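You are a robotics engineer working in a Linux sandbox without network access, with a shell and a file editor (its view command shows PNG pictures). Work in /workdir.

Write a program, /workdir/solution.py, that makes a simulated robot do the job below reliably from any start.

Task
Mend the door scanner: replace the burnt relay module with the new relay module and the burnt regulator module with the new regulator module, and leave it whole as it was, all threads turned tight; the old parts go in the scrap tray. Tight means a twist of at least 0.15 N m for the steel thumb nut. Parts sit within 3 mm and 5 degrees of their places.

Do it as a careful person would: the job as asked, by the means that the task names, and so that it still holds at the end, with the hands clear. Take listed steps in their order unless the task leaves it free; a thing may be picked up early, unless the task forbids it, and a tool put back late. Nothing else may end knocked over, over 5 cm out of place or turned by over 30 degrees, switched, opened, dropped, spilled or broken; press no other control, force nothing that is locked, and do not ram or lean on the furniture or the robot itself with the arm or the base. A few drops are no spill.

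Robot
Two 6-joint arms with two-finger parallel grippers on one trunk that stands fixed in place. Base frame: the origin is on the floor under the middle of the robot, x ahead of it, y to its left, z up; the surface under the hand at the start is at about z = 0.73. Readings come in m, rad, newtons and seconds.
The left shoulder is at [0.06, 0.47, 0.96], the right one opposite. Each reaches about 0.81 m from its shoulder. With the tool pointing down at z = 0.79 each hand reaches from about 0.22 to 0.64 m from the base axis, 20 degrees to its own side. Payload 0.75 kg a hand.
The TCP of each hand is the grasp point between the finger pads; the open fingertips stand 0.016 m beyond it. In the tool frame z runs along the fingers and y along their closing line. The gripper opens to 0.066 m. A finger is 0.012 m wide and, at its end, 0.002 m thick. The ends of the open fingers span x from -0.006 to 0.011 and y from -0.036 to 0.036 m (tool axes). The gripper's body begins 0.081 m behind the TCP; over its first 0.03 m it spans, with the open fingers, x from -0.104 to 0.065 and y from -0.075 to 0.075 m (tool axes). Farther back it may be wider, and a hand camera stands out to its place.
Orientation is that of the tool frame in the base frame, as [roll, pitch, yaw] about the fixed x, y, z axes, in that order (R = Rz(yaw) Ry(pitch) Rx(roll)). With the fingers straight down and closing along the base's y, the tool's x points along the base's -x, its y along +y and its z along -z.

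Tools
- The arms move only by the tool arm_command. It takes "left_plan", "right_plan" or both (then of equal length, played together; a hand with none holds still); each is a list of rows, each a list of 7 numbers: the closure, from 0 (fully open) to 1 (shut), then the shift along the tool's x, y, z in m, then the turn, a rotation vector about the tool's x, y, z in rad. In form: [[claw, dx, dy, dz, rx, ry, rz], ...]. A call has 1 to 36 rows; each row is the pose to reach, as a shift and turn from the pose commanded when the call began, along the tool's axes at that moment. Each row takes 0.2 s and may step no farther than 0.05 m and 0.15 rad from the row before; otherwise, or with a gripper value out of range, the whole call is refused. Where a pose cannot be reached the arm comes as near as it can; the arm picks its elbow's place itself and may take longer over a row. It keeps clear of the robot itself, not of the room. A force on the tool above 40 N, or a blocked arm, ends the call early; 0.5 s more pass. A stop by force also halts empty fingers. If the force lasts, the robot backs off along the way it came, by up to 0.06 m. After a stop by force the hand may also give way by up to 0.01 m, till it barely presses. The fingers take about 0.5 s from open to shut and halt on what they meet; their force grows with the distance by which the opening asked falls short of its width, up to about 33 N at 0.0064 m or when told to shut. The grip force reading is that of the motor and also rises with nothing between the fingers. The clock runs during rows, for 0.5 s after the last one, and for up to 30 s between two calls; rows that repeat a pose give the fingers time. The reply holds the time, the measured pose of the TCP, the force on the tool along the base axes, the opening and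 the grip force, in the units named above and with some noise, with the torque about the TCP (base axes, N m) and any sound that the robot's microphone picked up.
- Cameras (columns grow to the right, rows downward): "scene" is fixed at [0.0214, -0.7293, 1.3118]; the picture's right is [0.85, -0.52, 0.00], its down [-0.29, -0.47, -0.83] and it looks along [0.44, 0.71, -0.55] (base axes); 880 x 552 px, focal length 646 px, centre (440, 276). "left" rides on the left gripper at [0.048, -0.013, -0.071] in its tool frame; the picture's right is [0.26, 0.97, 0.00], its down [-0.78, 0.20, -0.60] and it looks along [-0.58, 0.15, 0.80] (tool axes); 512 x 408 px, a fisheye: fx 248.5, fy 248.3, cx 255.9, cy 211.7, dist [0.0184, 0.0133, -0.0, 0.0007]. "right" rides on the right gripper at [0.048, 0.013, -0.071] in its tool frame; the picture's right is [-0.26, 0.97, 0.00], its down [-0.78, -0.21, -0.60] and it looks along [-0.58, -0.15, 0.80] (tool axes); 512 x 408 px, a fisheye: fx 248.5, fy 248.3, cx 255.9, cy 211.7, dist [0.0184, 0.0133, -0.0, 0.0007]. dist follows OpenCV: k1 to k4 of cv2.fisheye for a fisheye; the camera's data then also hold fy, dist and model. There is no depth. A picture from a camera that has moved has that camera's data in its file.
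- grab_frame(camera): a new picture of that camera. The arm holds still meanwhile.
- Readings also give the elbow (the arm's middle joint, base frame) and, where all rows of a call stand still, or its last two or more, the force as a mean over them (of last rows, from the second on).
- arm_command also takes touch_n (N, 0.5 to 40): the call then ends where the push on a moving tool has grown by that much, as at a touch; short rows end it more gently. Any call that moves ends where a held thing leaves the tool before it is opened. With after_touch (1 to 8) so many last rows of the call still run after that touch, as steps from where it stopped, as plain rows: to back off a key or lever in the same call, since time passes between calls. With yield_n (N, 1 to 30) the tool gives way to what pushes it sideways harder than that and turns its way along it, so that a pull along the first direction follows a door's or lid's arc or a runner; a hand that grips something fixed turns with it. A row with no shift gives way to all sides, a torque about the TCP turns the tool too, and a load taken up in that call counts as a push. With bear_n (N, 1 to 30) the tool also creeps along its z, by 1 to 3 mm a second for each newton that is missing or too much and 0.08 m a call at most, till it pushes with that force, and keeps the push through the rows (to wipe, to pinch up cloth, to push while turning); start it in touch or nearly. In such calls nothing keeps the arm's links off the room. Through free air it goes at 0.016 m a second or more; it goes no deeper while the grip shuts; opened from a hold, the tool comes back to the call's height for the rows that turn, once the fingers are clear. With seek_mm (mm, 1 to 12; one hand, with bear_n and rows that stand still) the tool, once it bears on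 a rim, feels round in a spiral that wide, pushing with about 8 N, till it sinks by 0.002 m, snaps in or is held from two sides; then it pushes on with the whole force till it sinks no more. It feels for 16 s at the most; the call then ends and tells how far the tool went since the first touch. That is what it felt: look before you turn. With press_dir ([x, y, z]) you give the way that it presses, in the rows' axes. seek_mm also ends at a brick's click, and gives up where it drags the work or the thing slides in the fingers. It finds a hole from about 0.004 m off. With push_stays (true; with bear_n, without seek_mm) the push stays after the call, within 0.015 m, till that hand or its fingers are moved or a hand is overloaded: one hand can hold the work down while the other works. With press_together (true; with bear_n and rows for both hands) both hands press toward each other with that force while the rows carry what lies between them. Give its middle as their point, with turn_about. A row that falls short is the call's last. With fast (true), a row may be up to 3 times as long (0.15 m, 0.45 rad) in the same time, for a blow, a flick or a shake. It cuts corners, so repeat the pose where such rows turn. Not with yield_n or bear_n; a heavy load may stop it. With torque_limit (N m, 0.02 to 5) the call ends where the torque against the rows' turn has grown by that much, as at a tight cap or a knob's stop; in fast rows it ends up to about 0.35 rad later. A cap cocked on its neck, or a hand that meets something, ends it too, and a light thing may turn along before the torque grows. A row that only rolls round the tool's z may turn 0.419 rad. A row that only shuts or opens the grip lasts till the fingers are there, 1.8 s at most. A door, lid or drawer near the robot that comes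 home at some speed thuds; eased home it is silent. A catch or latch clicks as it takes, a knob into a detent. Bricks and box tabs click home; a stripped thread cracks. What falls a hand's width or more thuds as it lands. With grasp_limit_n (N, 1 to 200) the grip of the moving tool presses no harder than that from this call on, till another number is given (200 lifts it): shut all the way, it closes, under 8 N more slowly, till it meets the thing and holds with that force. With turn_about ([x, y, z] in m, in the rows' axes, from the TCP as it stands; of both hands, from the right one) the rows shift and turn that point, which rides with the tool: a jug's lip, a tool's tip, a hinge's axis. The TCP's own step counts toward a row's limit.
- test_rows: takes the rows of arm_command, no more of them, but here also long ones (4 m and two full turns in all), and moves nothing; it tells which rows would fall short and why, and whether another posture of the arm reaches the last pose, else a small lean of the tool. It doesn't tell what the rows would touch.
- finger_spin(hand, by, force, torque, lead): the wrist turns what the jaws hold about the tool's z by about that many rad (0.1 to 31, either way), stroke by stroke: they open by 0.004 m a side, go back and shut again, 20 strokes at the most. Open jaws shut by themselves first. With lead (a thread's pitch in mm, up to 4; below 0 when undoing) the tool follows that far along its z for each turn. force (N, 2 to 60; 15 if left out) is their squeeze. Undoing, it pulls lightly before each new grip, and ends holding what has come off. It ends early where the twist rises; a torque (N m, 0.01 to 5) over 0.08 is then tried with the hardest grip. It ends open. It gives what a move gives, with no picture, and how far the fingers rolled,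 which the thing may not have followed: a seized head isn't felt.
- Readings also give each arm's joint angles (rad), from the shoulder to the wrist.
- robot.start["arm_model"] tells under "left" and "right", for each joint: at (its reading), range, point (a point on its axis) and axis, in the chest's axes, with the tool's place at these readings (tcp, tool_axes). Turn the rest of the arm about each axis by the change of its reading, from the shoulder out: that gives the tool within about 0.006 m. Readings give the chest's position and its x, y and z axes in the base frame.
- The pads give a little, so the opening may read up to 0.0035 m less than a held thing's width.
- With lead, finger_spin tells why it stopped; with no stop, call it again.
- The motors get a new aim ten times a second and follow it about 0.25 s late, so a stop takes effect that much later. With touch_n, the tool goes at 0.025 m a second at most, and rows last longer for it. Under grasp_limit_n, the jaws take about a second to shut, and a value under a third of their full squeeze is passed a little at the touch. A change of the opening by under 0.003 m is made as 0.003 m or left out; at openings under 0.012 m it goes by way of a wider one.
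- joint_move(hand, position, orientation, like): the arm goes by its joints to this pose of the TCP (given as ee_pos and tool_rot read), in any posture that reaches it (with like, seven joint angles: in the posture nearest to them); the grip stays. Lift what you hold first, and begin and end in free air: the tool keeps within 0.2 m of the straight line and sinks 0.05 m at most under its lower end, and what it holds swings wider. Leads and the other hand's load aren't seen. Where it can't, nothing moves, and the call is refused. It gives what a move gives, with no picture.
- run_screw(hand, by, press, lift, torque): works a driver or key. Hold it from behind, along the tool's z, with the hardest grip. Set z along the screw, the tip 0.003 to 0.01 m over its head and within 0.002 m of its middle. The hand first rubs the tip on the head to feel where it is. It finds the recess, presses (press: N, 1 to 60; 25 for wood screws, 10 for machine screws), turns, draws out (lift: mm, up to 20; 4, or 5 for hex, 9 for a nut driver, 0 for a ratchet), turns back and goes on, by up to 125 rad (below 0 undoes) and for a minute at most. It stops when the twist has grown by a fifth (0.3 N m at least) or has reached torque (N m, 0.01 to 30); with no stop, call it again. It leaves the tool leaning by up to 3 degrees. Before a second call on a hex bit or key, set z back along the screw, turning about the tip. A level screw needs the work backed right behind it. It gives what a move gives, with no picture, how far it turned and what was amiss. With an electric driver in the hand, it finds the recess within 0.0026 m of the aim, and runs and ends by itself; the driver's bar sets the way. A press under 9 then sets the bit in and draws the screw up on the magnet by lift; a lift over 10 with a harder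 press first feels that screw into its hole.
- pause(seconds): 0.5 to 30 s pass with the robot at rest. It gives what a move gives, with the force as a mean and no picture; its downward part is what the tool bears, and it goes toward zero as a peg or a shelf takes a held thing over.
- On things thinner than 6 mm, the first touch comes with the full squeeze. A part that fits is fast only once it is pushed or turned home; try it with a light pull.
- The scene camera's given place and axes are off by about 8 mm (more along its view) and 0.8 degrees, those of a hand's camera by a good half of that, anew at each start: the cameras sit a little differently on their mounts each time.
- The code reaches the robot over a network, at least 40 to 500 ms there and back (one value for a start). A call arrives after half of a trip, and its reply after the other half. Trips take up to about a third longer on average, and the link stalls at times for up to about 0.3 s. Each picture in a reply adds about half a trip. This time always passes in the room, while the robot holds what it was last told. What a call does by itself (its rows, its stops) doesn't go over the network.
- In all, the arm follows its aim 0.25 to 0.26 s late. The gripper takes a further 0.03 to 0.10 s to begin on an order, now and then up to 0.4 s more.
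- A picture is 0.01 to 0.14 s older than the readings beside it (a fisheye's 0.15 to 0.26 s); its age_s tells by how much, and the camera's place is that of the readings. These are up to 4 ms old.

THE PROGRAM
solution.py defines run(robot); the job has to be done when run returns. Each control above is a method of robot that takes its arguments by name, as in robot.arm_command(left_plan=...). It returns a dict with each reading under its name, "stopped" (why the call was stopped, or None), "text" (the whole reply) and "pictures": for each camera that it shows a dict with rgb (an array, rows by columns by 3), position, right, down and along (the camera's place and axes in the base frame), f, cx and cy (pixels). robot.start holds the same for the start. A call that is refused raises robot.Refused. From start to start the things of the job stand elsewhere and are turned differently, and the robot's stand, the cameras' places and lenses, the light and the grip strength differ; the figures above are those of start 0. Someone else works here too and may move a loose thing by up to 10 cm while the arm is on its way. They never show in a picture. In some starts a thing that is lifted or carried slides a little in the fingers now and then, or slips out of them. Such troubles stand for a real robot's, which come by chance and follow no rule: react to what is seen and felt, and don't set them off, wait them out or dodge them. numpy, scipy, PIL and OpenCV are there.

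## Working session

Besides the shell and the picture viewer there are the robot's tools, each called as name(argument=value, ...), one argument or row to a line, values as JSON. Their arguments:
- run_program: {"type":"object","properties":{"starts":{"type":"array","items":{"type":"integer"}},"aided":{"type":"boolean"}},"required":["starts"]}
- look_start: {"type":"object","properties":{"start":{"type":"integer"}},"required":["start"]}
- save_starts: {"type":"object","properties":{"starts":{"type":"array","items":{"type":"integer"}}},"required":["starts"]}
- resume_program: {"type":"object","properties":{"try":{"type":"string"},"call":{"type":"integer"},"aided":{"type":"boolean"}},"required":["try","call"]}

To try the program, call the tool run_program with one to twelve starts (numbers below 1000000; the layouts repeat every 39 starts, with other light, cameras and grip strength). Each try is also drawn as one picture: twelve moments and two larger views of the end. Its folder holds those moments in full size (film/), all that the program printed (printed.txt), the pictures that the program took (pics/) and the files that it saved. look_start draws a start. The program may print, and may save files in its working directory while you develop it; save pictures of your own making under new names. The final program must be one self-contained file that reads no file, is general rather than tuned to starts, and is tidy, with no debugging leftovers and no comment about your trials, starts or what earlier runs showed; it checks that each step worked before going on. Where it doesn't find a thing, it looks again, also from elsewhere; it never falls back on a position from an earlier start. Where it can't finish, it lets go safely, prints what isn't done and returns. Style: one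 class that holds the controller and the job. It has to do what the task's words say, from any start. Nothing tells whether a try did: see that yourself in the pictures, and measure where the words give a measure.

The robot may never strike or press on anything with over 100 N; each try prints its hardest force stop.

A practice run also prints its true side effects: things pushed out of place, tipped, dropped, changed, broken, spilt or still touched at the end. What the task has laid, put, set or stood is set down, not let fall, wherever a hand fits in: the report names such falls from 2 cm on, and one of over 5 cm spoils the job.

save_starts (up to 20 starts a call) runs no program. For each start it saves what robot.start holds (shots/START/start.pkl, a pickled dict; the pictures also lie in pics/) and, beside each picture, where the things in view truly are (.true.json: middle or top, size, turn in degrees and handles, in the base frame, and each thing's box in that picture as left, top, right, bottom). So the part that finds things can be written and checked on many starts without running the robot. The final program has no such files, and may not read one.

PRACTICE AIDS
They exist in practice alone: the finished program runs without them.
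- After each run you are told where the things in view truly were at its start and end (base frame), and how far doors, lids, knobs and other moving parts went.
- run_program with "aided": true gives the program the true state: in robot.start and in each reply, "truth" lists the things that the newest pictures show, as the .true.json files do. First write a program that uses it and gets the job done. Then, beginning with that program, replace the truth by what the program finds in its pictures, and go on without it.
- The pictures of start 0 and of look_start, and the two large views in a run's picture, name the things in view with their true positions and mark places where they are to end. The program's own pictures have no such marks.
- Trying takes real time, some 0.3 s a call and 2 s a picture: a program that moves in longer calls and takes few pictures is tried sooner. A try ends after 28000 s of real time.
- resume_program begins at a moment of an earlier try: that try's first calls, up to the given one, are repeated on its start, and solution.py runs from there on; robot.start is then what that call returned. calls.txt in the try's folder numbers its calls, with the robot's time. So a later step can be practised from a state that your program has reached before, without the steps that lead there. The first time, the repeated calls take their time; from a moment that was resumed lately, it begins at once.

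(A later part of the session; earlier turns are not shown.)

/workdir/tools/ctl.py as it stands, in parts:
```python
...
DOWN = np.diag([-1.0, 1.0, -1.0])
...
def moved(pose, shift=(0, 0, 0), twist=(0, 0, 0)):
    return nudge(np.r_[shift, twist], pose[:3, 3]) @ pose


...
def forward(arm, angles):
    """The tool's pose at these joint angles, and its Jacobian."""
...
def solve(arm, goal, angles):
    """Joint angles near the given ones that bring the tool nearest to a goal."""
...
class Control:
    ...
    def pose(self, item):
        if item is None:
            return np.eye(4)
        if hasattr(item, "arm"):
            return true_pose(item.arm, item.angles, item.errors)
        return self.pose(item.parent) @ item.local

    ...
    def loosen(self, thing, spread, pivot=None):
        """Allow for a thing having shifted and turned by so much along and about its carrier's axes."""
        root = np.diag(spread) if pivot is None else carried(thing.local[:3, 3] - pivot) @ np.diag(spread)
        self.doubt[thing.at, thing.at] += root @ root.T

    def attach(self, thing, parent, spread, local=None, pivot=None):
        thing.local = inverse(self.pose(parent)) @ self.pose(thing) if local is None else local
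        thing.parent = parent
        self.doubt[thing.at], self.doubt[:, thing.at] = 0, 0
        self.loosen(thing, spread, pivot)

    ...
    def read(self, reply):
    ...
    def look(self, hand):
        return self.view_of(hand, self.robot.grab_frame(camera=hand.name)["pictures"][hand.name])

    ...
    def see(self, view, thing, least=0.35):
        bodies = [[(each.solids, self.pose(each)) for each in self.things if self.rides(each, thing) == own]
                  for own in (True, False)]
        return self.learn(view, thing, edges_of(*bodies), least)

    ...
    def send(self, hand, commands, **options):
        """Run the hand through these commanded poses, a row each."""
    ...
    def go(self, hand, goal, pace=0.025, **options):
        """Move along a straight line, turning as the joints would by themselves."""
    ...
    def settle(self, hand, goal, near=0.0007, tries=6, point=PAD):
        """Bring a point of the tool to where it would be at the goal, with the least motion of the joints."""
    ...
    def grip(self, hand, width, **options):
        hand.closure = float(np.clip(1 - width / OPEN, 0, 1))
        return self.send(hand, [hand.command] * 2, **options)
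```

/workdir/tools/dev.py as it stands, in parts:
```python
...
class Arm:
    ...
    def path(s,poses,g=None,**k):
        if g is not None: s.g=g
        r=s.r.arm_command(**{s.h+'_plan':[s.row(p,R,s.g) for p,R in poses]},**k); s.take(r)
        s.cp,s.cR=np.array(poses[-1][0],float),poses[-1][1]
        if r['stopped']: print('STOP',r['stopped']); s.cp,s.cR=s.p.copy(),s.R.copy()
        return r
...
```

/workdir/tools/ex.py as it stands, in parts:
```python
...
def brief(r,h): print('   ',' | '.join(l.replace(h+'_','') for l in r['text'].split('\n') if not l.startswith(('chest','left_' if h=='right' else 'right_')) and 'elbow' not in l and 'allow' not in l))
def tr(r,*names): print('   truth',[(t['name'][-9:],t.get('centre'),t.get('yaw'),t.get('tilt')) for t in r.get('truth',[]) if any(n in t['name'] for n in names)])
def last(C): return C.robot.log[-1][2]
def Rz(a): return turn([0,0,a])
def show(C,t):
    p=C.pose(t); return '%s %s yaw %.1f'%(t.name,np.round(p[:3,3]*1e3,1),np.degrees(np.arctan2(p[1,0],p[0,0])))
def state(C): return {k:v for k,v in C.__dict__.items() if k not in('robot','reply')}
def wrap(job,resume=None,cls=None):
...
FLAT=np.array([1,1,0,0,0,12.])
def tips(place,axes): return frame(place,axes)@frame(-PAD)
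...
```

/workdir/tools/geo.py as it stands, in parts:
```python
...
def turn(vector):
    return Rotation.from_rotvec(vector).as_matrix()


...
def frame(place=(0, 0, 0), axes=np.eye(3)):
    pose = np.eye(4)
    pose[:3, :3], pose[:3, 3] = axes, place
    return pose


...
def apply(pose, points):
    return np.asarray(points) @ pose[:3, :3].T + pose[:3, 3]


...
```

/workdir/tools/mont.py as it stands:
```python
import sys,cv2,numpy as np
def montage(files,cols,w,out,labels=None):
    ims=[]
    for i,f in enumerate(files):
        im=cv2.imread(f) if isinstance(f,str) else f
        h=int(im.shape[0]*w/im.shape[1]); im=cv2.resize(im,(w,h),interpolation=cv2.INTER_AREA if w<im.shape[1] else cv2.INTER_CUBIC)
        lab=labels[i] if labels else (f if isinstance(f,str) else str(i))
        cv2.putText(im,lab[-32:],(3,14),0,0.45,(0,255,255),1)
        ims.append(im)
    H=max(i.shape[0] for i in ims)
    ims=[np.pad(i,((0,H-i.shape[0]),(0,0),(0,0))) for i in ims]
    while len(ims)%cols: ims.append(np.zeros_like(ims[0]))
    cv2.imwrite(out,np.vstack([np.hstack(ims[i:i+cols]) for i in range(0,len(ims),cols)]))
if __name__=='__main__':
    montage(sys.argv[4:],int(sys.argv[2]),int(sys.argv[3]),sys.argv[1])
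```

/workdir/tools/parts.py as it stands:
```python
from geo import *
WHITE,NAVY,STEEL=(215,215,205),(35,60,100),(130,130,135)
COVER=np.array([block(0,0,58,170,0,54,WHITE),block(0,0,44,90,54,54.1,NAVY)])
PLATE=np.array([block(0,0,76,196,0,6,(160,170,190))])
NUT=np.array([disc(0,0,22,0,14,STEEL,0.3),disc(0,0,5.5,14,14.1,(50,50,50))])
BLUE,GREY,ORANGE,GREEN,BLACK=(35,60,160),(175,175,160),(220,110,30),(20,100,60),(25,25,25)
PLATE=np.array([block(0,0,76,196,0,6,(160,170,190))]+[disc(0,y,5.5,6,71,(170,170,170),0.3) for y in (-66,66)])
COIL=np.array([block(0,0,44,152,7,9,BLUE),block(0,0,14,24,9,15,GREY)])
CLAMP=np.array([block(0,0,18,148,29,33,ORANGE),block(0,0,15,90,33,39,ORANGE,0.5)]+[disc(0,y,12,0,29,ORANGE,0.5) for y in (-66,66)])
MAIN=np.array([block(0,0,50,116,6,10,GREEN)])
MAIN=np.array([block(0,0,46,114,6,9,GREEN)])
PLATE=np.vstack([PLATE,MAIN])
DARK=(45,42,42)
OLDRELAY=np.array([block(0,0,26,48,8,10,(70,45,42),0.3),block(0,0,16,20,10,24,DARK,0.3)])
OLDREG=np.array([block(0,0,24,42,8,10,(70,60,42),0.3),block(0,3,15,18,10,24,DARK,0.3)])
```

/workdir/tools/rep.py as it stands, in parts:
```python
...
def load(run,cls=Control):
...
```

resume_program(
  try="014_start2",
  call=261,
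  aided=true,
)

```text
start 2: the program ran to its end; ended at 519 s after 93 calls; force stops 0; side effects: none; picture: runs/015_start2/film.png
truly, at the start (base frame, m): scanner cover middle [0.418, -0.115, 0.774], turned -90.0 degrees; new relay module middle [0.392, 0.037, 0.753], turned 49.0 degrees; new regulator module middle [0.341, 0.181, 0.753], turned 126.0 degrees; steel thumb nut middle [0.418, -0.049, 0.808], turned -90.0 degrees; steel thumb nut middle [0.418, -0.181, 0.808], turned -90.0 degrees; door scrap top [0.329, -0.415, 0.745], turned -90.0 degrees; scanner back plate middle [0.418, -0.115, 0.776], turned -90.0 degrees; scrap tray middle [0.329, -0.415, 0.755], turned -90.0 degrees; grey project board middle [0.406, -0.115, 0.735], turned -90.0 degrees; leaflet middle [0.682, -0.102, 0.863], turned -91.0 degrees
truly, at the end (base frame, m): module clamp middle [0.426, -0.316, 0.76], turned -91.0 degrees; coil board middle [0.514, -0.138, 0.748], turned -90.0 degrees; scanner cover middle [0.314, -0.145, 0.768], turned -90.0 degrees; new relay module middle [0.443, 0.014, 0.753], turned 36.0 degrees; new regulator module middle [0.341, 0.181, 0.753], turned 126.0 degrees; steel thumb nut middle [0.495, -0.328, 0.748], turned 161.0 degrees; steel thumb nut middle [0.497, -0.269, 0.748], turned 161.0 degrees; burnt relay module middle [0.402, -0.095, 0.763], turned -87.0 degrees; burnt regulator module middle [0.405, -0.152, 0.763], turned -87.0 degrees; door scrap top [0.329, -0.415, 0.745], turned -90.0 degrees; scrap tray middle [0.329, -0.415, 0.755], turned -90.0 degrees; scanner back plate middle [0.403, -0.123, 0.776], turned -87.0 degrees; grey project board middle [0.406, -0.115, 0.735], turned -90.0 degrees;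 leaflet middle [0.682, -0.102, 0.863], turned -91.0 degrees
| wrist_force: [1.0, 1.2, -10.0] | wrist_torque: [-0.07, -0.19, 0.02] | width: 0.0137 | grip_force: 33.2 | joint angles: [0.766, 0.646, 0.0, 1.473, -0.023, 1.035, -0.908]
   truth [('ay module', [0.406, -0.091, 0.789], -87.0, 2), ('or module', [0.408, -0.148, 0.79], -87.0, 1), ('ack plate', [0.407, -0.119, 0.803], -87.0, 2)]
place 0.692082996056567 plate [ 409.2 -121.4  741. ] yaw 3.5
   settle 4 [ 0.2  0.  -0.2 -0.2 -2.8 -1. ]
place 0.6640650458987419 plate [ 409.2 -121.5  741. ] yaw 3.6
   settle 0 [ 0.5  0.3  0.7  7.4 -0.6  1.7]
    time_s: 427.3 | ee_pos: [0.4062, -0.0865, 0.7801] | tool_rot: [-3.119, -0.011, -1.457] | wrist_force: [2.4, 2.6, 6.1] | mean force: [1.81, 1.6, 4.77] | wrist_torque: [-0.15, 0.25, 0.04] | width: 0.0144 | grip_force: 32.5 | joint angles: [0.845, 0.789, 0.0, 1.306, -0.026, 1.038, -0.826]
    time_s: 428.9 | ee_pos: [0.4042, -0.0875, 0.7802] | tool_rot: [-3.131, -0.012, -1.454] | wrist_force: [4.9, 5.2, -7.9] | wrist_torque: [0.24, -0.16, 0.0] | width: 0.0144 | grip_force: 33.0 | joint angles: [0.845, 0.787, 0.0, 1.306, -0.019, 1.049, -0.834]
   truth [('ay module', [0.403, -0.093, 0.763], -86.0, 0), ('or module', [0.406, -0.15, 0.763], -86.0, 0), ('ack plate', [0.404, -0.121, 0.777], -86.0, 0)]
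    time_s: 431.2 | ee_pos: [0.4033, -0.0885, 0.7838] | tool_rot: [-3.136, -0.017, -1.461] | wrist_force: [5.8, 6.4, -9.0] | wrist_torque: [0.12, 0.15, -0.05] | width: 0.0144 | grip_force: 33.0 | joint angles: [0.845, 0.78, 0.0, 1.304, -0.019, 1.063, -0.827]
   truth [('ay module', [0.402, -0.095, 0.767], -87.0, 0), ('or module', [0.405, -0.152, 0.767], -87.0, 0), ('ack plate', [0.403, -0.123, 0.78], -87.0, 0)]
    time_s: 434.2 | ee_pos: [0.4045, -0.0871, 0.7944] | tool_rot: [-3.133, -0.016, -1.463] | wrist_force: [3.8, 5.0, -9.3] | wrist_torque: [0.05, 0.12, -0.01] | width: 0.0144 | grip_force: 32.8 | joint angles: [0.845, 0.766, 0.0, 1.292, -0.019, 1.087, -0.827]
   truth [('ay module', [0.403, -0.093, 0.778], -87.0, 1), ('or module', [0.406, -0.15, 0.778], -87.0, 1), ('ack plate', [0.405, -0.121, 0.791], -87.0, 1)]
    time_s: 437.5 | ee_pos: [0.4036, -0.0885, 0.8076] | tool_rot: [-3.138, -0.019, -1.463] | wrist_force: [3.1, 3.4, -9.1] | wrist_torque: [0.31, -0.09, -0.01] | width: 0.0144 | grip_force: 32.7 | joint angles: [0.845, 0.744, 0.0, 1.29, -0.019, 1.119, -0.826]
   truth [('ay module', [0.402, -0.095, 0.791], -87.0, 1), ('or module', [0.405, -0.152, 0.79], -87.0, 1), ('ack plate', [0.403, -0.123, 0.803], -87.0, 1)]
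calls 93
```

```bash
cd /workdir && d=$(ls -d runs/* | tail -1); cut -c1-250 $d/printed.txt; python3 tools/mont.py view/m1.png 4 470 $(ls $d/pics/*t.png | tail -16)
```

```text
place 0.7455633758512381 plate [ 412.7 -116.7  741. ] yaw 3.3
   settle 3 [ 0.6 -0.2  0.3 -0.2 -4.2  6. ]
place 0.6804740845721279 plate [ 412.6 -116.6  741. ] yaw 3.3
   settle 2 [ 0.3 -0.3 -0.4 -0.8  5.  -5.3]
    time_s: 401.3 | ee_pos: [0.4127, -0.1359, 0.7814] | tool_rot: [-3.117, -0.005, -1.456] | wrist_force: [2.1, 1.3, 3.3] | mean force: [0.79, 0.4, 2.75] | wrist_torque: [-0.08, 0.2, -0.04] | width: 0.0137 | grip_force: 33.8 | joint angles: [0.766, 0
    time_s: 402.7 | ee_pos: [0.4113, -0.1365, 0.7818] | tool_rot: [-3.123, -0.009, -1.464] | wrist_force: [1.1, 0.7, -7.7] | wrist_torque: [0.08, -0.22, -0.01] | width: 0.0137 | grip_force: 33.0 | joint angles: [0.768, 0.689, 0.0, 1.492, -0.024, 0.95
   truth [('ay module', [0.408, -0.088, 0.764], -88.0, 0), ('or module', [0.41, -0.145, 0.764], -88.0, 0), ('ack plate', [0.409, -0.116, 0.777], -88.0, 0)]
    time_s: 404.9 | ee_pos: [0.4103, -0.1379, 0.7833] | tool_rot: [-3.133, -0.016, -1.463] | wrist_force: [1.8, 2.1, -9.9] | wrist_torque: [0.04, -0.15, 0.01] | width: 0.0137 | grip_force: 33.1 | joint angles: [0.766, 0.688, 0.0, 1.487, -0.024, 0.969
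   truth [('ay module', [0.406, -0.09, 0.765], -88.0, 1), ('or module', [0.408, -0.147, 0.765], -88.0, 1), ('ack plate', [0.408, -0.117, 0.778], -88.0, 1)]
    time_s: 407.8 | ee_pos: [0.4098, -0.138, 0.7914] | tool_rot: [-3.139, -0.023, -1.463] | wrist_force: [1.9, 1.5, -10.0] | wrist_torque: [-0.04, -0.16, 0.0] | width: 0.0137 | grip_force: 32.5 | joint angles: [0.766, 0.675, 0.0, 1.48, -0.023, 0.998,
   truth [('ay module', [0.406, -0.09, 0.772], -88.0, 2), ('or module', [0.408, -0.147, 0.774], -88.0, 1), ('ack plate', [0.407, -0.118, 0.786], -88.0, 2)]
    time_s: 411.6 | ee_pos: [0.41, -0.1391, 0.8075] | tool_rot: [-3.14, -0.023, -1.457] | wrist_force: [1.0, 1.2, -10.0] | wrist_torque: [-0.07, -0.19, 0.02] | width: 0.0137 | grip_force: 33.2 | joint angles: [0.766, 0.646, 0.0, 1.473, -0.023, 1.035,
   truth [('ay module', [0.406, -0.091, 0.789], -87.0, 2), ('or module', [0.408, -0.148, 0.79], -87.0, 1), ('ack plate', [0.407, -0.119, 0.803], -87.0, 2)]
place 0.692082996056567 plate [ 409.2 -121.4  741. ] yaw 3.5
   settle 4 [ 0.2  0.  -0.2 -0.2 -2.8 -1. ]
place 0.6640650458987419 plate [ 409.2 -121.5  741. ] yaw 3.6
   settle 0 [ 0.5  0.3  0.7  7.4 -0.6  1.7]
    time_s: 427.3 | ee_pos: [0.4062, -0.0865, 0.7801] | tool_rot: [-3.119, -0.011, -1.457] | wrist_force: [2.4, 2.6, 6.1] | mean force: [1.81, 1.6, 4.77] | wrist_torque: [-0.15, 0.25, 0.04] | width: 0.0144 | grip_force: 32.5 | joint angles: [0.845, 0
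    time_s: 428.9 | ee_pos: [0.4042, -0.0875, 0.7802] | tool_rot: [-3.131, -0.012, -1.454] | wrist_force: [4.9, 5.2, -7.9] | wrist_torque: [0.24, -0.16, 0.0] | width: 0.0144 | grip_force: 33.0 | joint angles: [0.845, 0.787, 0.0, 1.306, -0.019, 1.049,
   truth [('ay module', [0.403, -0.093, 0.763], -86.0, 0), ('or module', [0.406, -0.15, 0.763], -86.0, 0), ('ack plate', [0.404, -0.121, 0.777], -86.0, 0)]
    time_s: 431.2 | ee_pos: [0.4033, -0.0885, 0.7838] | tool_rot: [-3.136, -0.017, -1.461] | wrist_force: [5.8, 6.4, -9.0] | wrist_torque: [0.12, 0.15, -0.05] | width: 0.0144 | grip_force: 33.0 | joint angles: [0.845, 0.78, 0.0, 1.304, -0.019, 1.063,
   truth [('ay module', [0.402, -0.095, 0.767], -87.0, 0), ('or module', [0.405, -0.152, 0.767], -87.0, 0), ('ack plate', [0.403, -0.123, 0.78], -87.0, 0)]
    time_s: 434.2 | ee_pos: [0.4045, -0.0871, 0.7944] | tool_rot: [-3.133, -0.016, -1.463] | wrist_force: [3.8, 5.0, -9.3] | wrist_torque: [0.05, 0.12, -0.01] | width: 0.0144 | grip_force: 32.8 | joint angles: [0.845, 0.766, 0.0, 1.292, -0.019, 1.087
   truth [('ay module', [0.403, -0.093, 0.778], -87.0, 1), ('or module', [0.406, -0.15, 0.778], -87.0, 1), ('ack plate', [0.405, -0.121, 0.791], -87.0, 1)]
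    time_s: 437.5 | ee_pos: [0.4036, -0.0885, 0.8076] | tool_rot: [-3.138, -0.019, -1.463] | wrist_force: [3.1, 3.4, -9.1] | wrist_torque: [0.31, -0.09, -0.01] | width: 0.0144 | grip_force: 32.7 | joint angles: [0.845, 0.744, 0.0, 1.29, -0.019, 1.119
   truth [('ay module', [0.402, -0.095, 0.791], -87.0, 1), ('or module', [0.405, -0.152, 0.79], -87.0, 1), ('ack plate', [0.403, -0.123, 0.803], -87.0, 1)]
calls 93
```

View /workdir/view/m1.png

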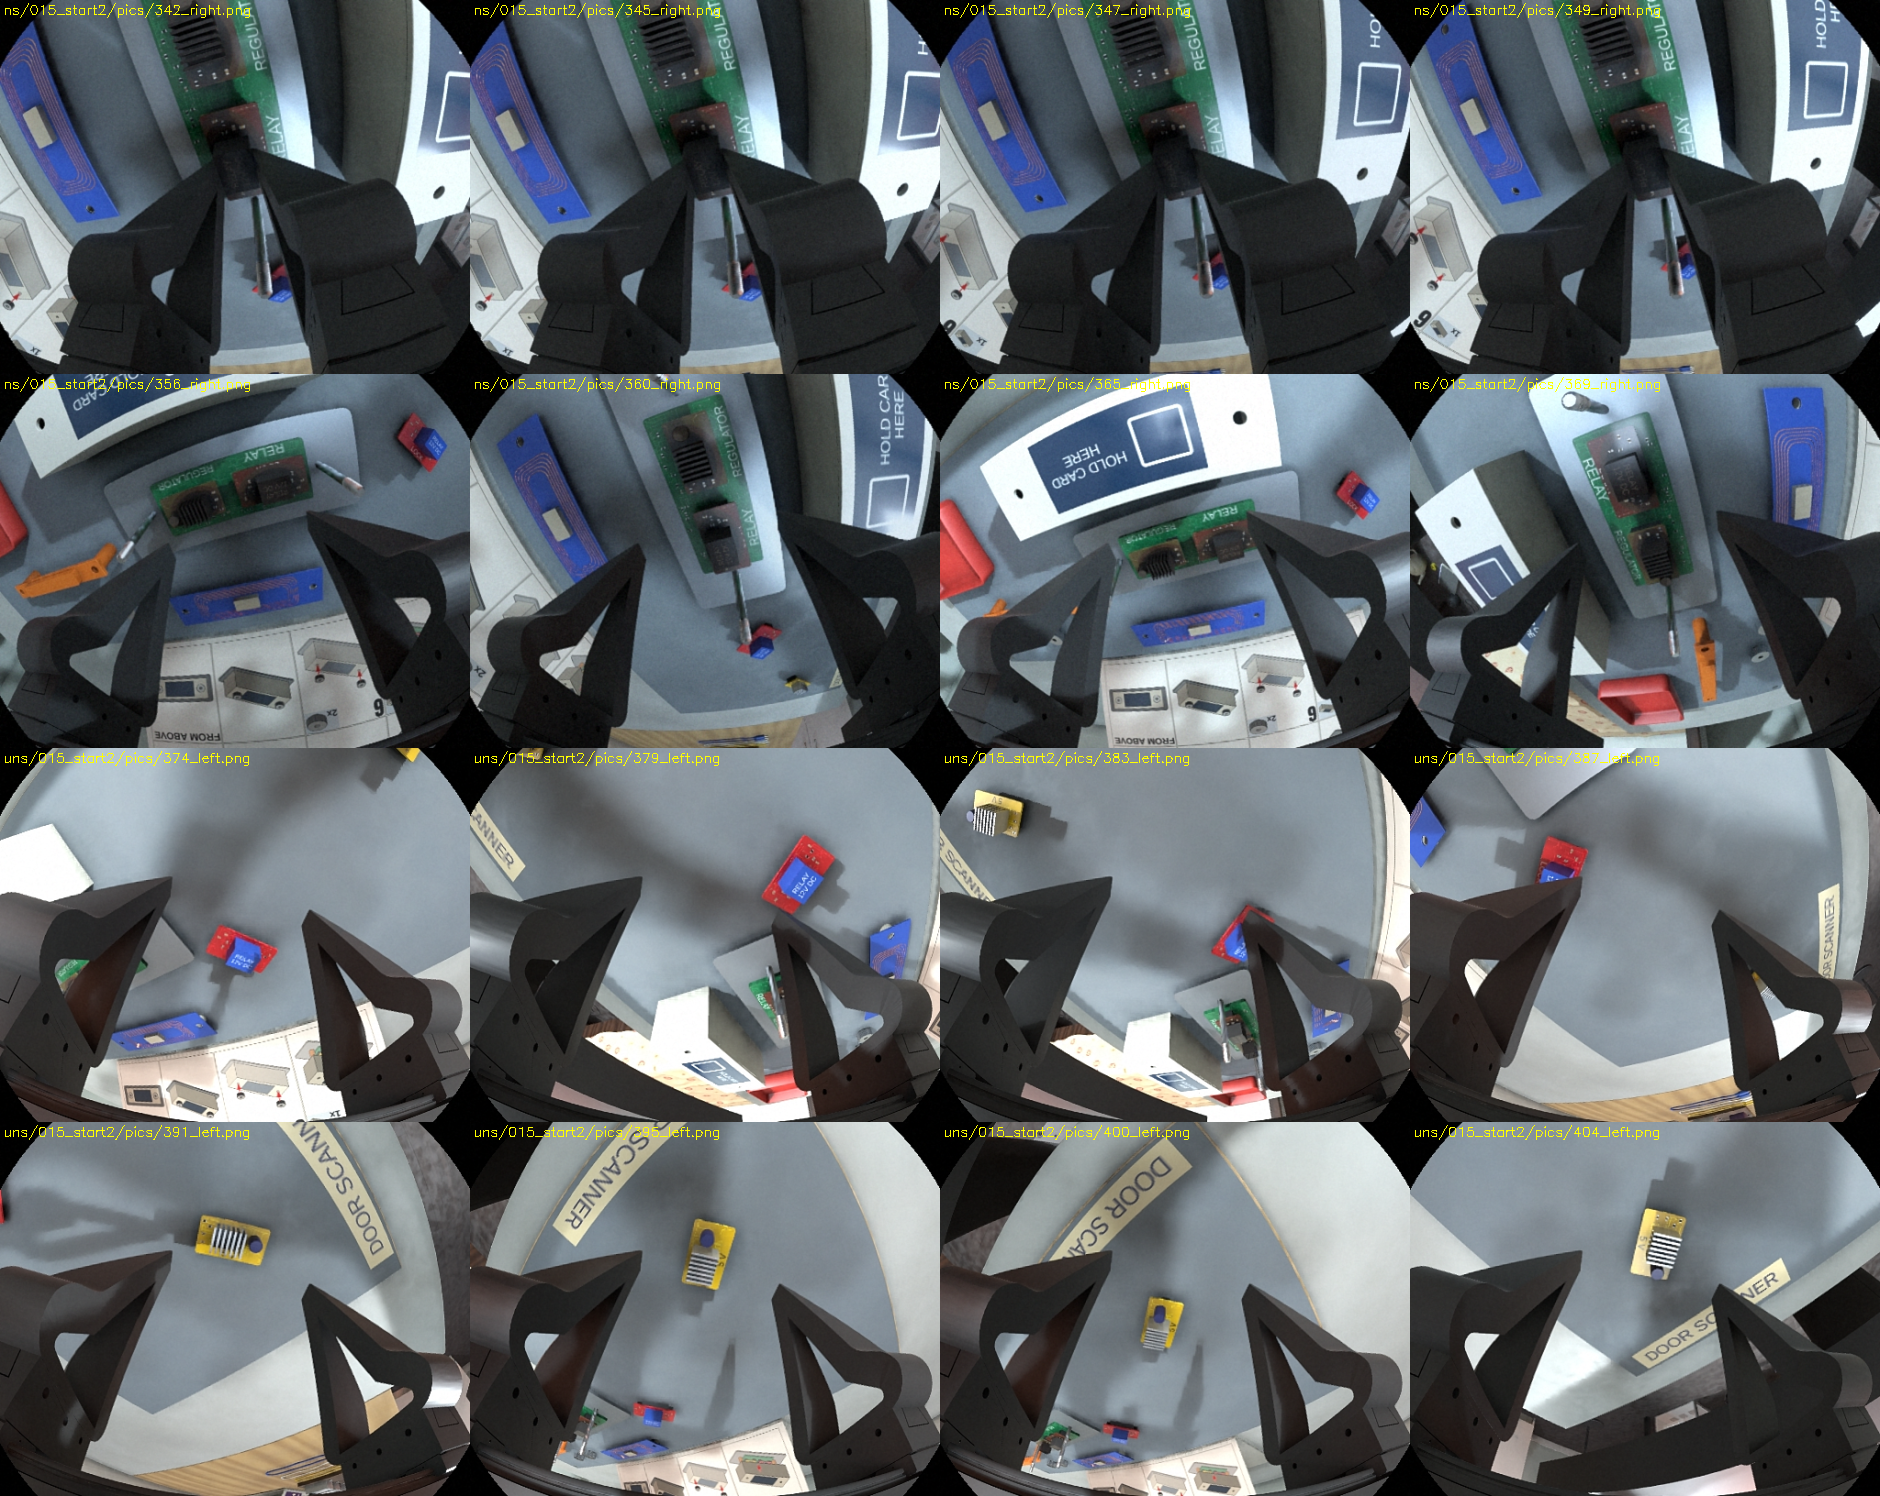

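```bash
cd /workdir
cat > tools/stiff.py <<'E'
import sys; sys.path.insert(0,'/workdir/tools')
from ex import *
log=pickle.load(open(sys.argv[1],'rb'))
class R: start=log[0][2]
C=Control(R)
for H in C.hands:
  C.read(log[0][2]); H.command=H.reading
  rec=[]
  for n,k,r in log[1:]:
    if n!='arm_command': continue
    C.read(r)
    if H.name+'_plan' in k:
        row=k[H.name+'_plan'][-1]; H.command=H.command@frame(row[1:4],turn(row[4:]))
        qc=solve(H.arm,H.command,H.angles); J=forward(H.arm,H.angles)[1]
        rec.append((qc-H.angles,-J.T@np.r_[H.force,H.torque]))
  rec=np.array(rec)[1:]
  if len(rec)<10: continue
  for j in range(6):
    x,y=rec[:,0,j],rec[:,1,j]; k,b=np.polyfit(x,y,1); k2=1/np.polyfit(y,x,1)[0]
    print(H.name,j+1,'k %.1f (inv %.1f) b %.2f resid %.3f  tau range %.2f %.2f'%(k,k2,b,np.std(y-k*x-b),*np.percentile(y,[3,97])))
E
python3 tools/stiff.py runs/009_start2/log.pkl; python3 tools/stiff.py runs/010_start2/log.pkl; python3 tools/stiff.py runs/006_start13/log.pkl
```

```text
left 1 k -14.1 (inv -760.3) b -0.04 resid 0.270  tau range -0.56 0.44
left 2 k -15.0 (inv -238.5) b -0.30 resid 0.864  tau range -1.57 1.17
left 3 k 74.1 (inv 587.8) b -0.13 resid 1.722  tau range -2.70 2.84
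left 4 k 0.2 (inv 11834.1) b -0.02 resid 0.107  tau range -0.20 0.15
left 5 k -64.5 (inv -1005.8) b 0.08 resid 1.574  tau range -2.18 2.76
left 6 k 1.7 (inv 22.4) b -0.00 resid 0.019  tau range -0.03 0.04
right 1 k 28.0 (inv 587.3) b 0.06 resid 0.274  tau range -0.50 0.53
right 2 k -4.1 (inv -305.9) b -0.28 resid 0.501  tau range -1.14 0.52
right 3 k 185.2 (inv 303.7) b -0.18 resid 1.092  tau range -2.31 2.56
right 4 k 3.2 (inv 465.6) b -0.04 resid 0.113  tau range -0.20 0.21
right 5 k -77.2 (inv -949.2) b 0.07 resid 1.253  tau range -1.56 1.90
right 6 k 1.8 (inv 49.5) b -0.00 resid 0.026  tau range -0.05 0.03
right 1 k 22.6 (inv 347.1) b 0.01 resid 0.211  tau range -0.38 0.29
right 2 k 30.1 (inv 135.6) b 0.16 resid 0.686  tau range -1.62 1.20
right 3 k 110.5 (inv 292.5) b 0.52 resid 0.937  tau range -1.46 2.40
right 4 k 10.3 (inv 314.0) b -0.07 resid 0.095  tau range -0.14 0.18
right 5 k 49.2 (inv 615.0) b 0.59 resid 0.742  tau range -1.10 1.58
right 6 k 3.0 (inv 16.0) b 0.01 resid 0.028  tau range -0.05 0.05
left 1 k 32.1 (inv 610.1) b -0.03 resid 0.239  tau range -0.50 0.44
left 2 k -26.0 (inv -105.7) b -0.52 resid 0.595  tau range -1.44 1.00
left 3 k 165.5 (inv 408.1) b -0.83 resid 1.466  tau range -2.46 2.89
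left 4 k -0.1 (inv -10039.5) b 0.00 resid 0.096  tau range -0.18 0.19
left 5 k -66.7 (inv -1593.4) b -0.14 resid 1.458  tau range -1.81 2.39
left 6 k 1.5 (inv 17.3) b -0.00 resid 0.024  tau range -0.05 0.04
```

```bash
cd /workdir && tail -1 runs/015_start2/calls.txt && cat >> tools/ex.py <<'E'
def Rx(a): return turn([a,0,0])
def lag(H): return np.round((solve(H.arm,H.command,H.angles)-H.angles)*1e3,1)
def tau(H): return np.round(-forward(H.arm,H.angles)[1][:3].T@H.force,2)
E
cat > solution.py <<'E'
import sys; sys.path.insert(0,'/workdir/tools')
from ex import *
def job(C,robot):
    L,H=C.hands; P,K,*N=C.things; O=C.things[-2:]
    C.loosen(P,0.004*FLAT)
    RL=Rx(-0.58)@Rz(np.pi/2)@DOWN; RH=Rx(0.42)@Rz(-np.pi/2)@DOWN
    W=lambda y,z: C.pose(P)@tips([0,y,z],RH)
    A=lambda z,y=.055: C.pose(P)@tips([0,y,z],RL)
    C.go(H,W(-.03,.12)); print('place',C.see(C.look(H),P),show(C,P)); C.go(H,W(-.15,.15))
    L.closure=1-.056/.066
    for g in (A(.12),A(.085,.03),A(.06),A(.03)):
        C.go(L,g); print('place',C.see(C.look(L),P),show(C,P))
    C.settle(L,A(.014)); brief(C.go(L,A(.006),pace=.004,free=False),'left')
    for k in range(6):
        C.send(L,[moved(L.command,[0,0,-.006])]*3); print(k,L.force,L.torque,np.round(C.pose(L)[:3,3]*1e3,1),lag(L),tau(L))
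        if L.force[2]>25: break
    C.look(L); tr(last(C),'plate'); robot.grab_frame(camera='scene')
    for o,y,to in ((O[1],-.026,-.44),(O[0],.028,-.39)):
        H.closure=0.5
        G=lambda z: W(y,z)
        C.go(H,G(.09)); C.loosen(P,0.001*FLAT); v=C.look(H); print('place',C.see(v,P),show(C,P))
        C.settle(H,G(.045)); print('place',C.see(C.look(H),P),show(C,P))
        C.settle(H,G(.0255)); brief(C.grip(H,0,grasp_limit_n=200),'right'); robot.grab_frame(camera='scene')
        for k in range(9):
            r=C.send(H,[moved(H.command,[0,0,.004])]*3); print(k,H.force,L.force,np.round(C.pose(H)[:3,3]*1e3,1),lag(H),tau(H),r['stopped'],[l for l in r['text'].split('\n') if 'sound' in l or 'heard' in l])
        C.look(H); tr(last(C),'plate','burnt')
        if [t for t in last(C)['truth'] if 'plate' in t['name']][0]['centre'][2]>0.779:
            C.go(H,G(.0255),pace=0.005); C.grip(H,0.04); C.go(H,G(.11)); continue
        D=lambda z: frame([0.329,to,0.745-.010])@tips([0,0,z],RH)
        C.go(H,G(.12)); C.go(H,D(.13)); C.go(H,D(.028)); C.grip(H,0.04); C.go(H,D(.13)); C.attach(o,None,0.002*FLAT,frame([0.329,to,0.745]))
    C.go(L,A(.10)); C.go(L,A(.15,.25))
    H.closure=0
    for yaw,d in ((0,[0,0,.078]),(np.pi/2,[0,0.0,.05]),(0,[-.05,0,.08]),(-np.pi/2,[0,0.0,.05])):
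        C.go(H,moved(C.pose(H),[0,0,0.83-C.pose(H)[2,3]+.015])); g=tips(apply(C.pose(P),d),Rz(yaw)@DOWN); C.go(H,moved(g,[0,0,0.845-g[2,3]])); C.go(H,g); C.look(H)
    C.go(H,moved(C.pose(H),[0,0,.08]))
run=wrap(job,'/workdir/runs/015_start2/state.pkl')
E
```

```text
354 518.7 s arm_command
```

resume_program(
  try="015_start2",
  call=354,
  aided=true,
)

```text
start 2: the program ran to its end; ended at 647 s after 104 calls; force stops 0; side effects: none; picture: runs/016_start2/film.png
truly, at the start (base frame, m): scanner cover middle [0.418, -0.115, 0.774], turned -90.0 degrees; new relay module middle [0.392, 0.037, 0.753], turned 49.0 degrees; new regulator module middle [0.341, 0.181, 0.753], turned 126.0 degrees; steel thumb nut middle [0.418, -0.049, 0.808], turned -90.0 degrees; steel thumb nut middle [0.418, -0.181, 0.808], turned -90.0 degrees; door scrap top [0.329, -0.415, 0.745], turned -90.0 degrees; scanner back plate middle [0.418, -0.115, 0.776], turned -90.0 degrees; scrap tray middle [0.329, -0.415, 0.755], turned -90.0 degrees; grey project board middle [0.406, -0.115, 0.735], turned -90.0 degrees; leaflet middle [0.682, -0.102, 0.863], turned -91.0 degrees
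truly, at the end (base frame, m): module clamp middle [0.426, -0.316, 0.76], turned -91.0 degrees; coil board middle [0.514, -0.138, 0.748], turned -90.0 degrees; scanner cover middle [0.314, -0.145, 0.768], turned -90.0 degrees; new relay module middle [0.443, 0.014, 0.753], turned 36.0 degrees; new regulator module middle [0.341, 0.181, 0.753], turned 126.0 degrees; steel thumb nut middle [0.495, -0.328, 0.748], turned 161.0 degrees; steel thumb nut middle [0.497, -0.269, 0.748], turned 161.0 degrees; burnt relay module middle [0.326, -0.385, 0.757], turned -91.0 degrees; burnt regulator module middle [0.322, -0.436, 0.757], turned -90.0 degrees; door scrap top [0.329, -0.415, 0.745], turned -90.0 degrees; scanner back plate middle [0.403, -0.124, 0.776], turned -88.0 degrees; grey project board middle [0.406, -0.115, 0.735], turned -90.0 degrees; leaflet middle [0.682, -0.102, 0.863], turned -91.0 degrees; scrap tray middle [0.329, -0.415, 0.755], turned -90.0 degrees
0.04  0.63  0.  ] None []
7 [ 1.7   1.15 -4.03] [-3.45  2.42 21.13] [ 403.9 -160.6  801.2] [  1.9 -20.8   0.9   1.6   4.9   4.7] [ 0.14 -1.51 -0.23  0.1   0.34  0.  ] None []
8 [ 1.9   1.46 -3.81] [-3.29  2.17 21.14] [ 403.8 -160.7  805.1] [  2.3 -20.6  -0.2  -0.1   5.1   8. ] [ 0.1  -1.37 -0.05  0.06  0.39  0.  ] None []
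   truth [('ay module', [0.402, -0.095, 0.763], -88.0, 0), ('or module', [0.399, -0.152, 0.789], -87.0, 0), ('ack plate', [0.403, -0.123, 0.776], -88.0, 0)]
place 0.6005207086652683 plate [ 404.4 -124.9  741. ] yaw 2.9
   settle 4 [-0.7 -0.1 -0.5 -0.8 -2.2  1.4]
place 0.6059251914986435 plate [ 404.3 -124.9  741. ] yaw 3.0
   settle 6 [-1.2 -0.6 -1.   1.9  0.7  1.4]
    time_s: 598.0 | ee_pos: [0.4031, -0.1034, 0.7803] | tool_rot: [3.102, -0.408, 1.672] | wrist_force: [4.3, 2.9, 0.6] | mean force: [4.22, 3.43, 0.19] | wrist_torque: [-0.13, 0.27, 0.14] | width: 0.0144 | grip_force: 33.4 | joint angles: [0.696, 0.637, 0.0, 1.676, 0.548, 0.63, 1.759]
0 [ 8.46  7.4  -4.53] [-2.35  0.03 20.55] [ 405.3 -106.3  781.3] [  3.2 -15.   13.4   4.5  12.1  -0.1] [ 0.56 -0.24  3.1  -0.29  1.9   0.  ] None []
1 [ 9.11  9.39 -8.27] [-2.25  0.22 20.79] [ 405.2 -106.3  781.4] [  2.5 -23.3  13.2   1.4  19.5   4.4] [ 0.12 -1.78  2.77 -0.3   2.04  0.  ] None []
2 [ 9.64  9.62 -8.66] [-1.85  0.21 20.31] [ 405.3 -106.5  785.4] [  2.6 -23.2  13.4   4.   18.6   5.9] [ 0.23 -1.93  2.83 -0.28  2.16  0.  ] None ['heard: pop']
3 [ 7.94  7.8  -7.92] [-1.83  0.26 19.92] [ 402.6 -107.8  789.7] [  2.2 -20.3  10.3   7.6   7.1  -3.5] [ 0.24 -2.02  2.07 -0.18  1.78  0.  ] None []
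4 [ 4.5   3.86 -4.45] [-1.53  0.16 19.56] [ 401.6 -108.4  792.7] [  1.8 -20.4   6.5   6.7   8.5   0.8] [ 0.33 -1.2   1.04 -0.04  0.98  0.  ] None []
5 [ 4.68  4.16 -3.85] [-1.96  0.12 20.39] [ 401.6 -108.5  795.9] [  1.9 -21.7   5.6   5.5  10.5   0.7] [ 0.29 -0.87  1.31 -0.09  1.05  0.  ] None []
6 [ 3.49  3.04 -4.  ] [-2.    0.09 20.08] [ 400.6 -109.1  799.1] [  1.3 -21.9   3.4   7.8   9.1  -3.2] [ 0.24 -1.22  0.64 -0.01  0.75  0.  ] None []
7 [ 3.88  3.48 -3.98] [-1.77  0.18 19.94] [ 399.6 -108.   803.6] [ -1.7 -20.6   2.3   6.9  10.7  -3.9] [ 0.24 -1.14  0.85 -0.03  0.86  0.  ] None []
8 [ 4.24  3.92 -4.  ] [-2.02 -0.16 20.19] [ 399.4 -108.   809.2] [ -1.7 -16.   -0.3   5.9  10.7  -1.9] [ 0.23 -1.1   1.03 -0.06  0.95  0.  ] None []
   truth [('ay module', [0.396, -0.097, 0.791], -88.0, 0), ('or module', [0.322, -0.436, 0.757], -90.0, 0), ('ack plate', [0.403, -0.124, 0.776], -88.0, 0)]
calls 104
```

```bash
cd /workdir && d=$(ls -d runs/* | tail -1); head -32 $d/printed.txt | cut -c1-250 ; python3 tools/mont.py view/m1.png 3 600 $(ls $d/pics/*scene.png | tail -3) $(ls $d/pics/*left.png | tail -1) $(ls $d/pics/*right.png | tail -5)
```

```text
place 0.7406482372118651 plate [ 405.2 -124.6  741. ] yaw 3.1
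place 0.7930077613721424 plate [ 404.4 -125.1  741. ] yaw 3.4
place 0.7731469013489078 plate [ 404.4 -125.   741. ] yaw 3.4
place 0.7644828693765109 plate [ 404.3 -125.   741. ] yaw 3.4
place 0.7246219527195674 plate [ 404.3 -125.   741. ] yaw 3.4
   settle 3 [ 0.3  0.6 -0.   0.3  0.1  1.1]
    time_s: 537.7 | ee_pos: [0.3969, -0.0621, 0.7631] | tool_rot: [-3.124, -0.584, -1.52] | wrist_force: [-5.1, 4.5, 0.8] | wrist_torque: [0.06, 0.14, -0.05] | width: 0.0562 | grip_force: 0.2 | joint angles: [0.911, 0.949, 0.0, 1.171, 0.571, 0.592, 2
0 [-3.51  5.27  5.02] [ 0.1   0.18 -0.16] [403.3 -60.  761.9] [-2.6 18.3 -7.   1.8 -6.1 -0.4] [-0.09  1.9  -0.29 -0.02 -0.71 -0.  ]
1 [-4.9   7.61 10.2 ] [ 0.11  0.37 -0.22] [404.5 -62.  761.9] [-2.  26.  -3.8 -2.  -9.3 -6.9] [-0.04  4.65  0.68 -0.17 -0.8  -0.  ]
2 [-3.14  3.35 11.85] [ 0.04  0.41 -0.13] [404.9 -66.7 761.6] [ -6.4  30.3   3.2  -5.8  -4.5 -16.7] [-0.56  6.61  2.73 -0.51 -0.05  0.  ]
3 [-2.75  2.07 14.74] [-0.02  0.53 -0.14] [405.  -71.  761.6] [ -9.8  35.3  10.9  -9.5  -5.  -26. ] [-0.79  8.75  4.2  -0.75  0.31  0.  ]
4 [-2.31  0.27 17.46] [-0.02  0.63 -0.13] [405.1 -74.9 761.3] [-13.1  42.1  12.2 -19.    0.8 -30.5] [-1.17 10.88  5.76 -1.    0.69  0.  ]
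5 [-4.04  3.09 20.72] [-0.08  0.69 -0.13] [405.1 -79.1 761.5] [-17.1  47.   22.1 -14.1  -3.4 -40.7] [-1.18 12.4   5.96 -1.05  0.43  0.  ]
   truth [('ack plate', [0.404, -0.123, 0.776], -87.0, 0)]
place 0.6589421465713556 plate [ 404.5 -125.   741. ] yaw 3.4
   settle 4 [ 0.3  0.2  0.7 -2.  -0.9  0.1]
place 0.6179180133267472 plate [ 404.5 -125.   741. ] yaw 3.4
   settle 3 [-0.2  0.2  0.6  0.4  1.2  0.9]
    time_s: 558.6 | ee_pos: [0.4056, -0.1579, 0.7786] | tool_rot: [3.103, -0.408, 1.681] | wrist_force: [-1.3, -0.8, 0.3] | mean force: [-1.05, -1.07, 0.39] | wrist_torque: [-0.05, 0.09, 0.03] | width: 0.0137 | grip_force: 33.2 | joint angles: [0.59,
0 [ 2.57  2.16 -4.14] [-3.3   2.13 20.86] [ 408.5 -160.7  779.8] [ 6.7 -6.1  0.5 -1.7 11.9  7.9] [ 0.06 -1.3   0.31 -0.01  0.52  0.  ] None []
1 [ 5.    4.03 -7.63] [-3.89  2.83 21.82] [ 407.9 -161.2  779.6] [  6.8 -16.2   2.1  -2.8  13.6   3.4] [ 0.17 -2.35  0.68 -0.02  1.02  0.  ] None ['heard: pop']
2 [ 5.2   4.48 -7.49] [-4.08  2.83 21.5 ] [ 407.9 -161.2  782.5] [  6.8 -19.5   3.8  -1.9  12.9   3.6] [ 0.07 -2.23  0.86 -0.06  1.08  0.  ] None []
3 [ 5.47  4.5  -8.06] [-3.77  3.38 21.56] [ 408.  -161.4  785.7] [  6.9 -22.    5.8   1.6  11.1  -0.9] [ 0.15 -2.47  0.79 -0.03  1.13  0.  ] None []
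4 [ 3.99  2.76 -4.23] [-3.25  1.98 21.16] [ 405.7 -159.7  791.2] [  2.1 -18.2   4.4   1.    6.6   3.5] [ 0.3  -1.12  0.85 -0.03  0.83  0.  ] None []
5 [ 3.65  2.39 -3.76] [-3.72  2.26 20.91] [ 404.8 -160.1  794.7] [  1.8 -18.2   2.7   2.2   5.1   5.6] [ 0.32 -1.    0.76 -0.02  0.76  0.  ] None []
6 [ 3.09  1.81 -3.72] [-3.21  2.18 21.13] [ 404.5 -160.4  798.9] [  2.1 -17.1   1.1   2.2   4.6   2.6] [ 0.35 -1.12  0.45  0.04  0.63  0.  ] None []
7 [ 1.7   1.15 -4.03] [-3.45  2.42 21.13] [ 403.9 -160.6  801.2] [  1.9 -20.8   0.9   1.6   4.9   4.7] [ 0.14 -1.51 -0.23  0.1   0.34  0.  ] None []
8 [ 1.9   1.46 -3.81] [-3.29  2.17 21.14] [ 403.8 -160.7  805.1] [  2.3 -20.6  -0.2  -0.1   5.1   8. ] [ 0.1  -1.37 -0.05  0.06  0.39  0.  ] None []
   truth [('ay module', [0.402, -0.095, 0.763], -88.0, 0), ('or module', [0.399, -0.152, 0.789], -87.0, 0), ('ack plate', [0.403, -0.123, 0.776], -88.0, 0)]
place 0.6005207086652683 plate [ 404.4 -124.9  741. ] yaw 2.9
   settle 4 [-0.7 -0.1 -0.5 -0.8 -2.2  1.4]
place 0.6059251914986435 plate [ 404.3 -124.9  741. ] yaw 3.0
```

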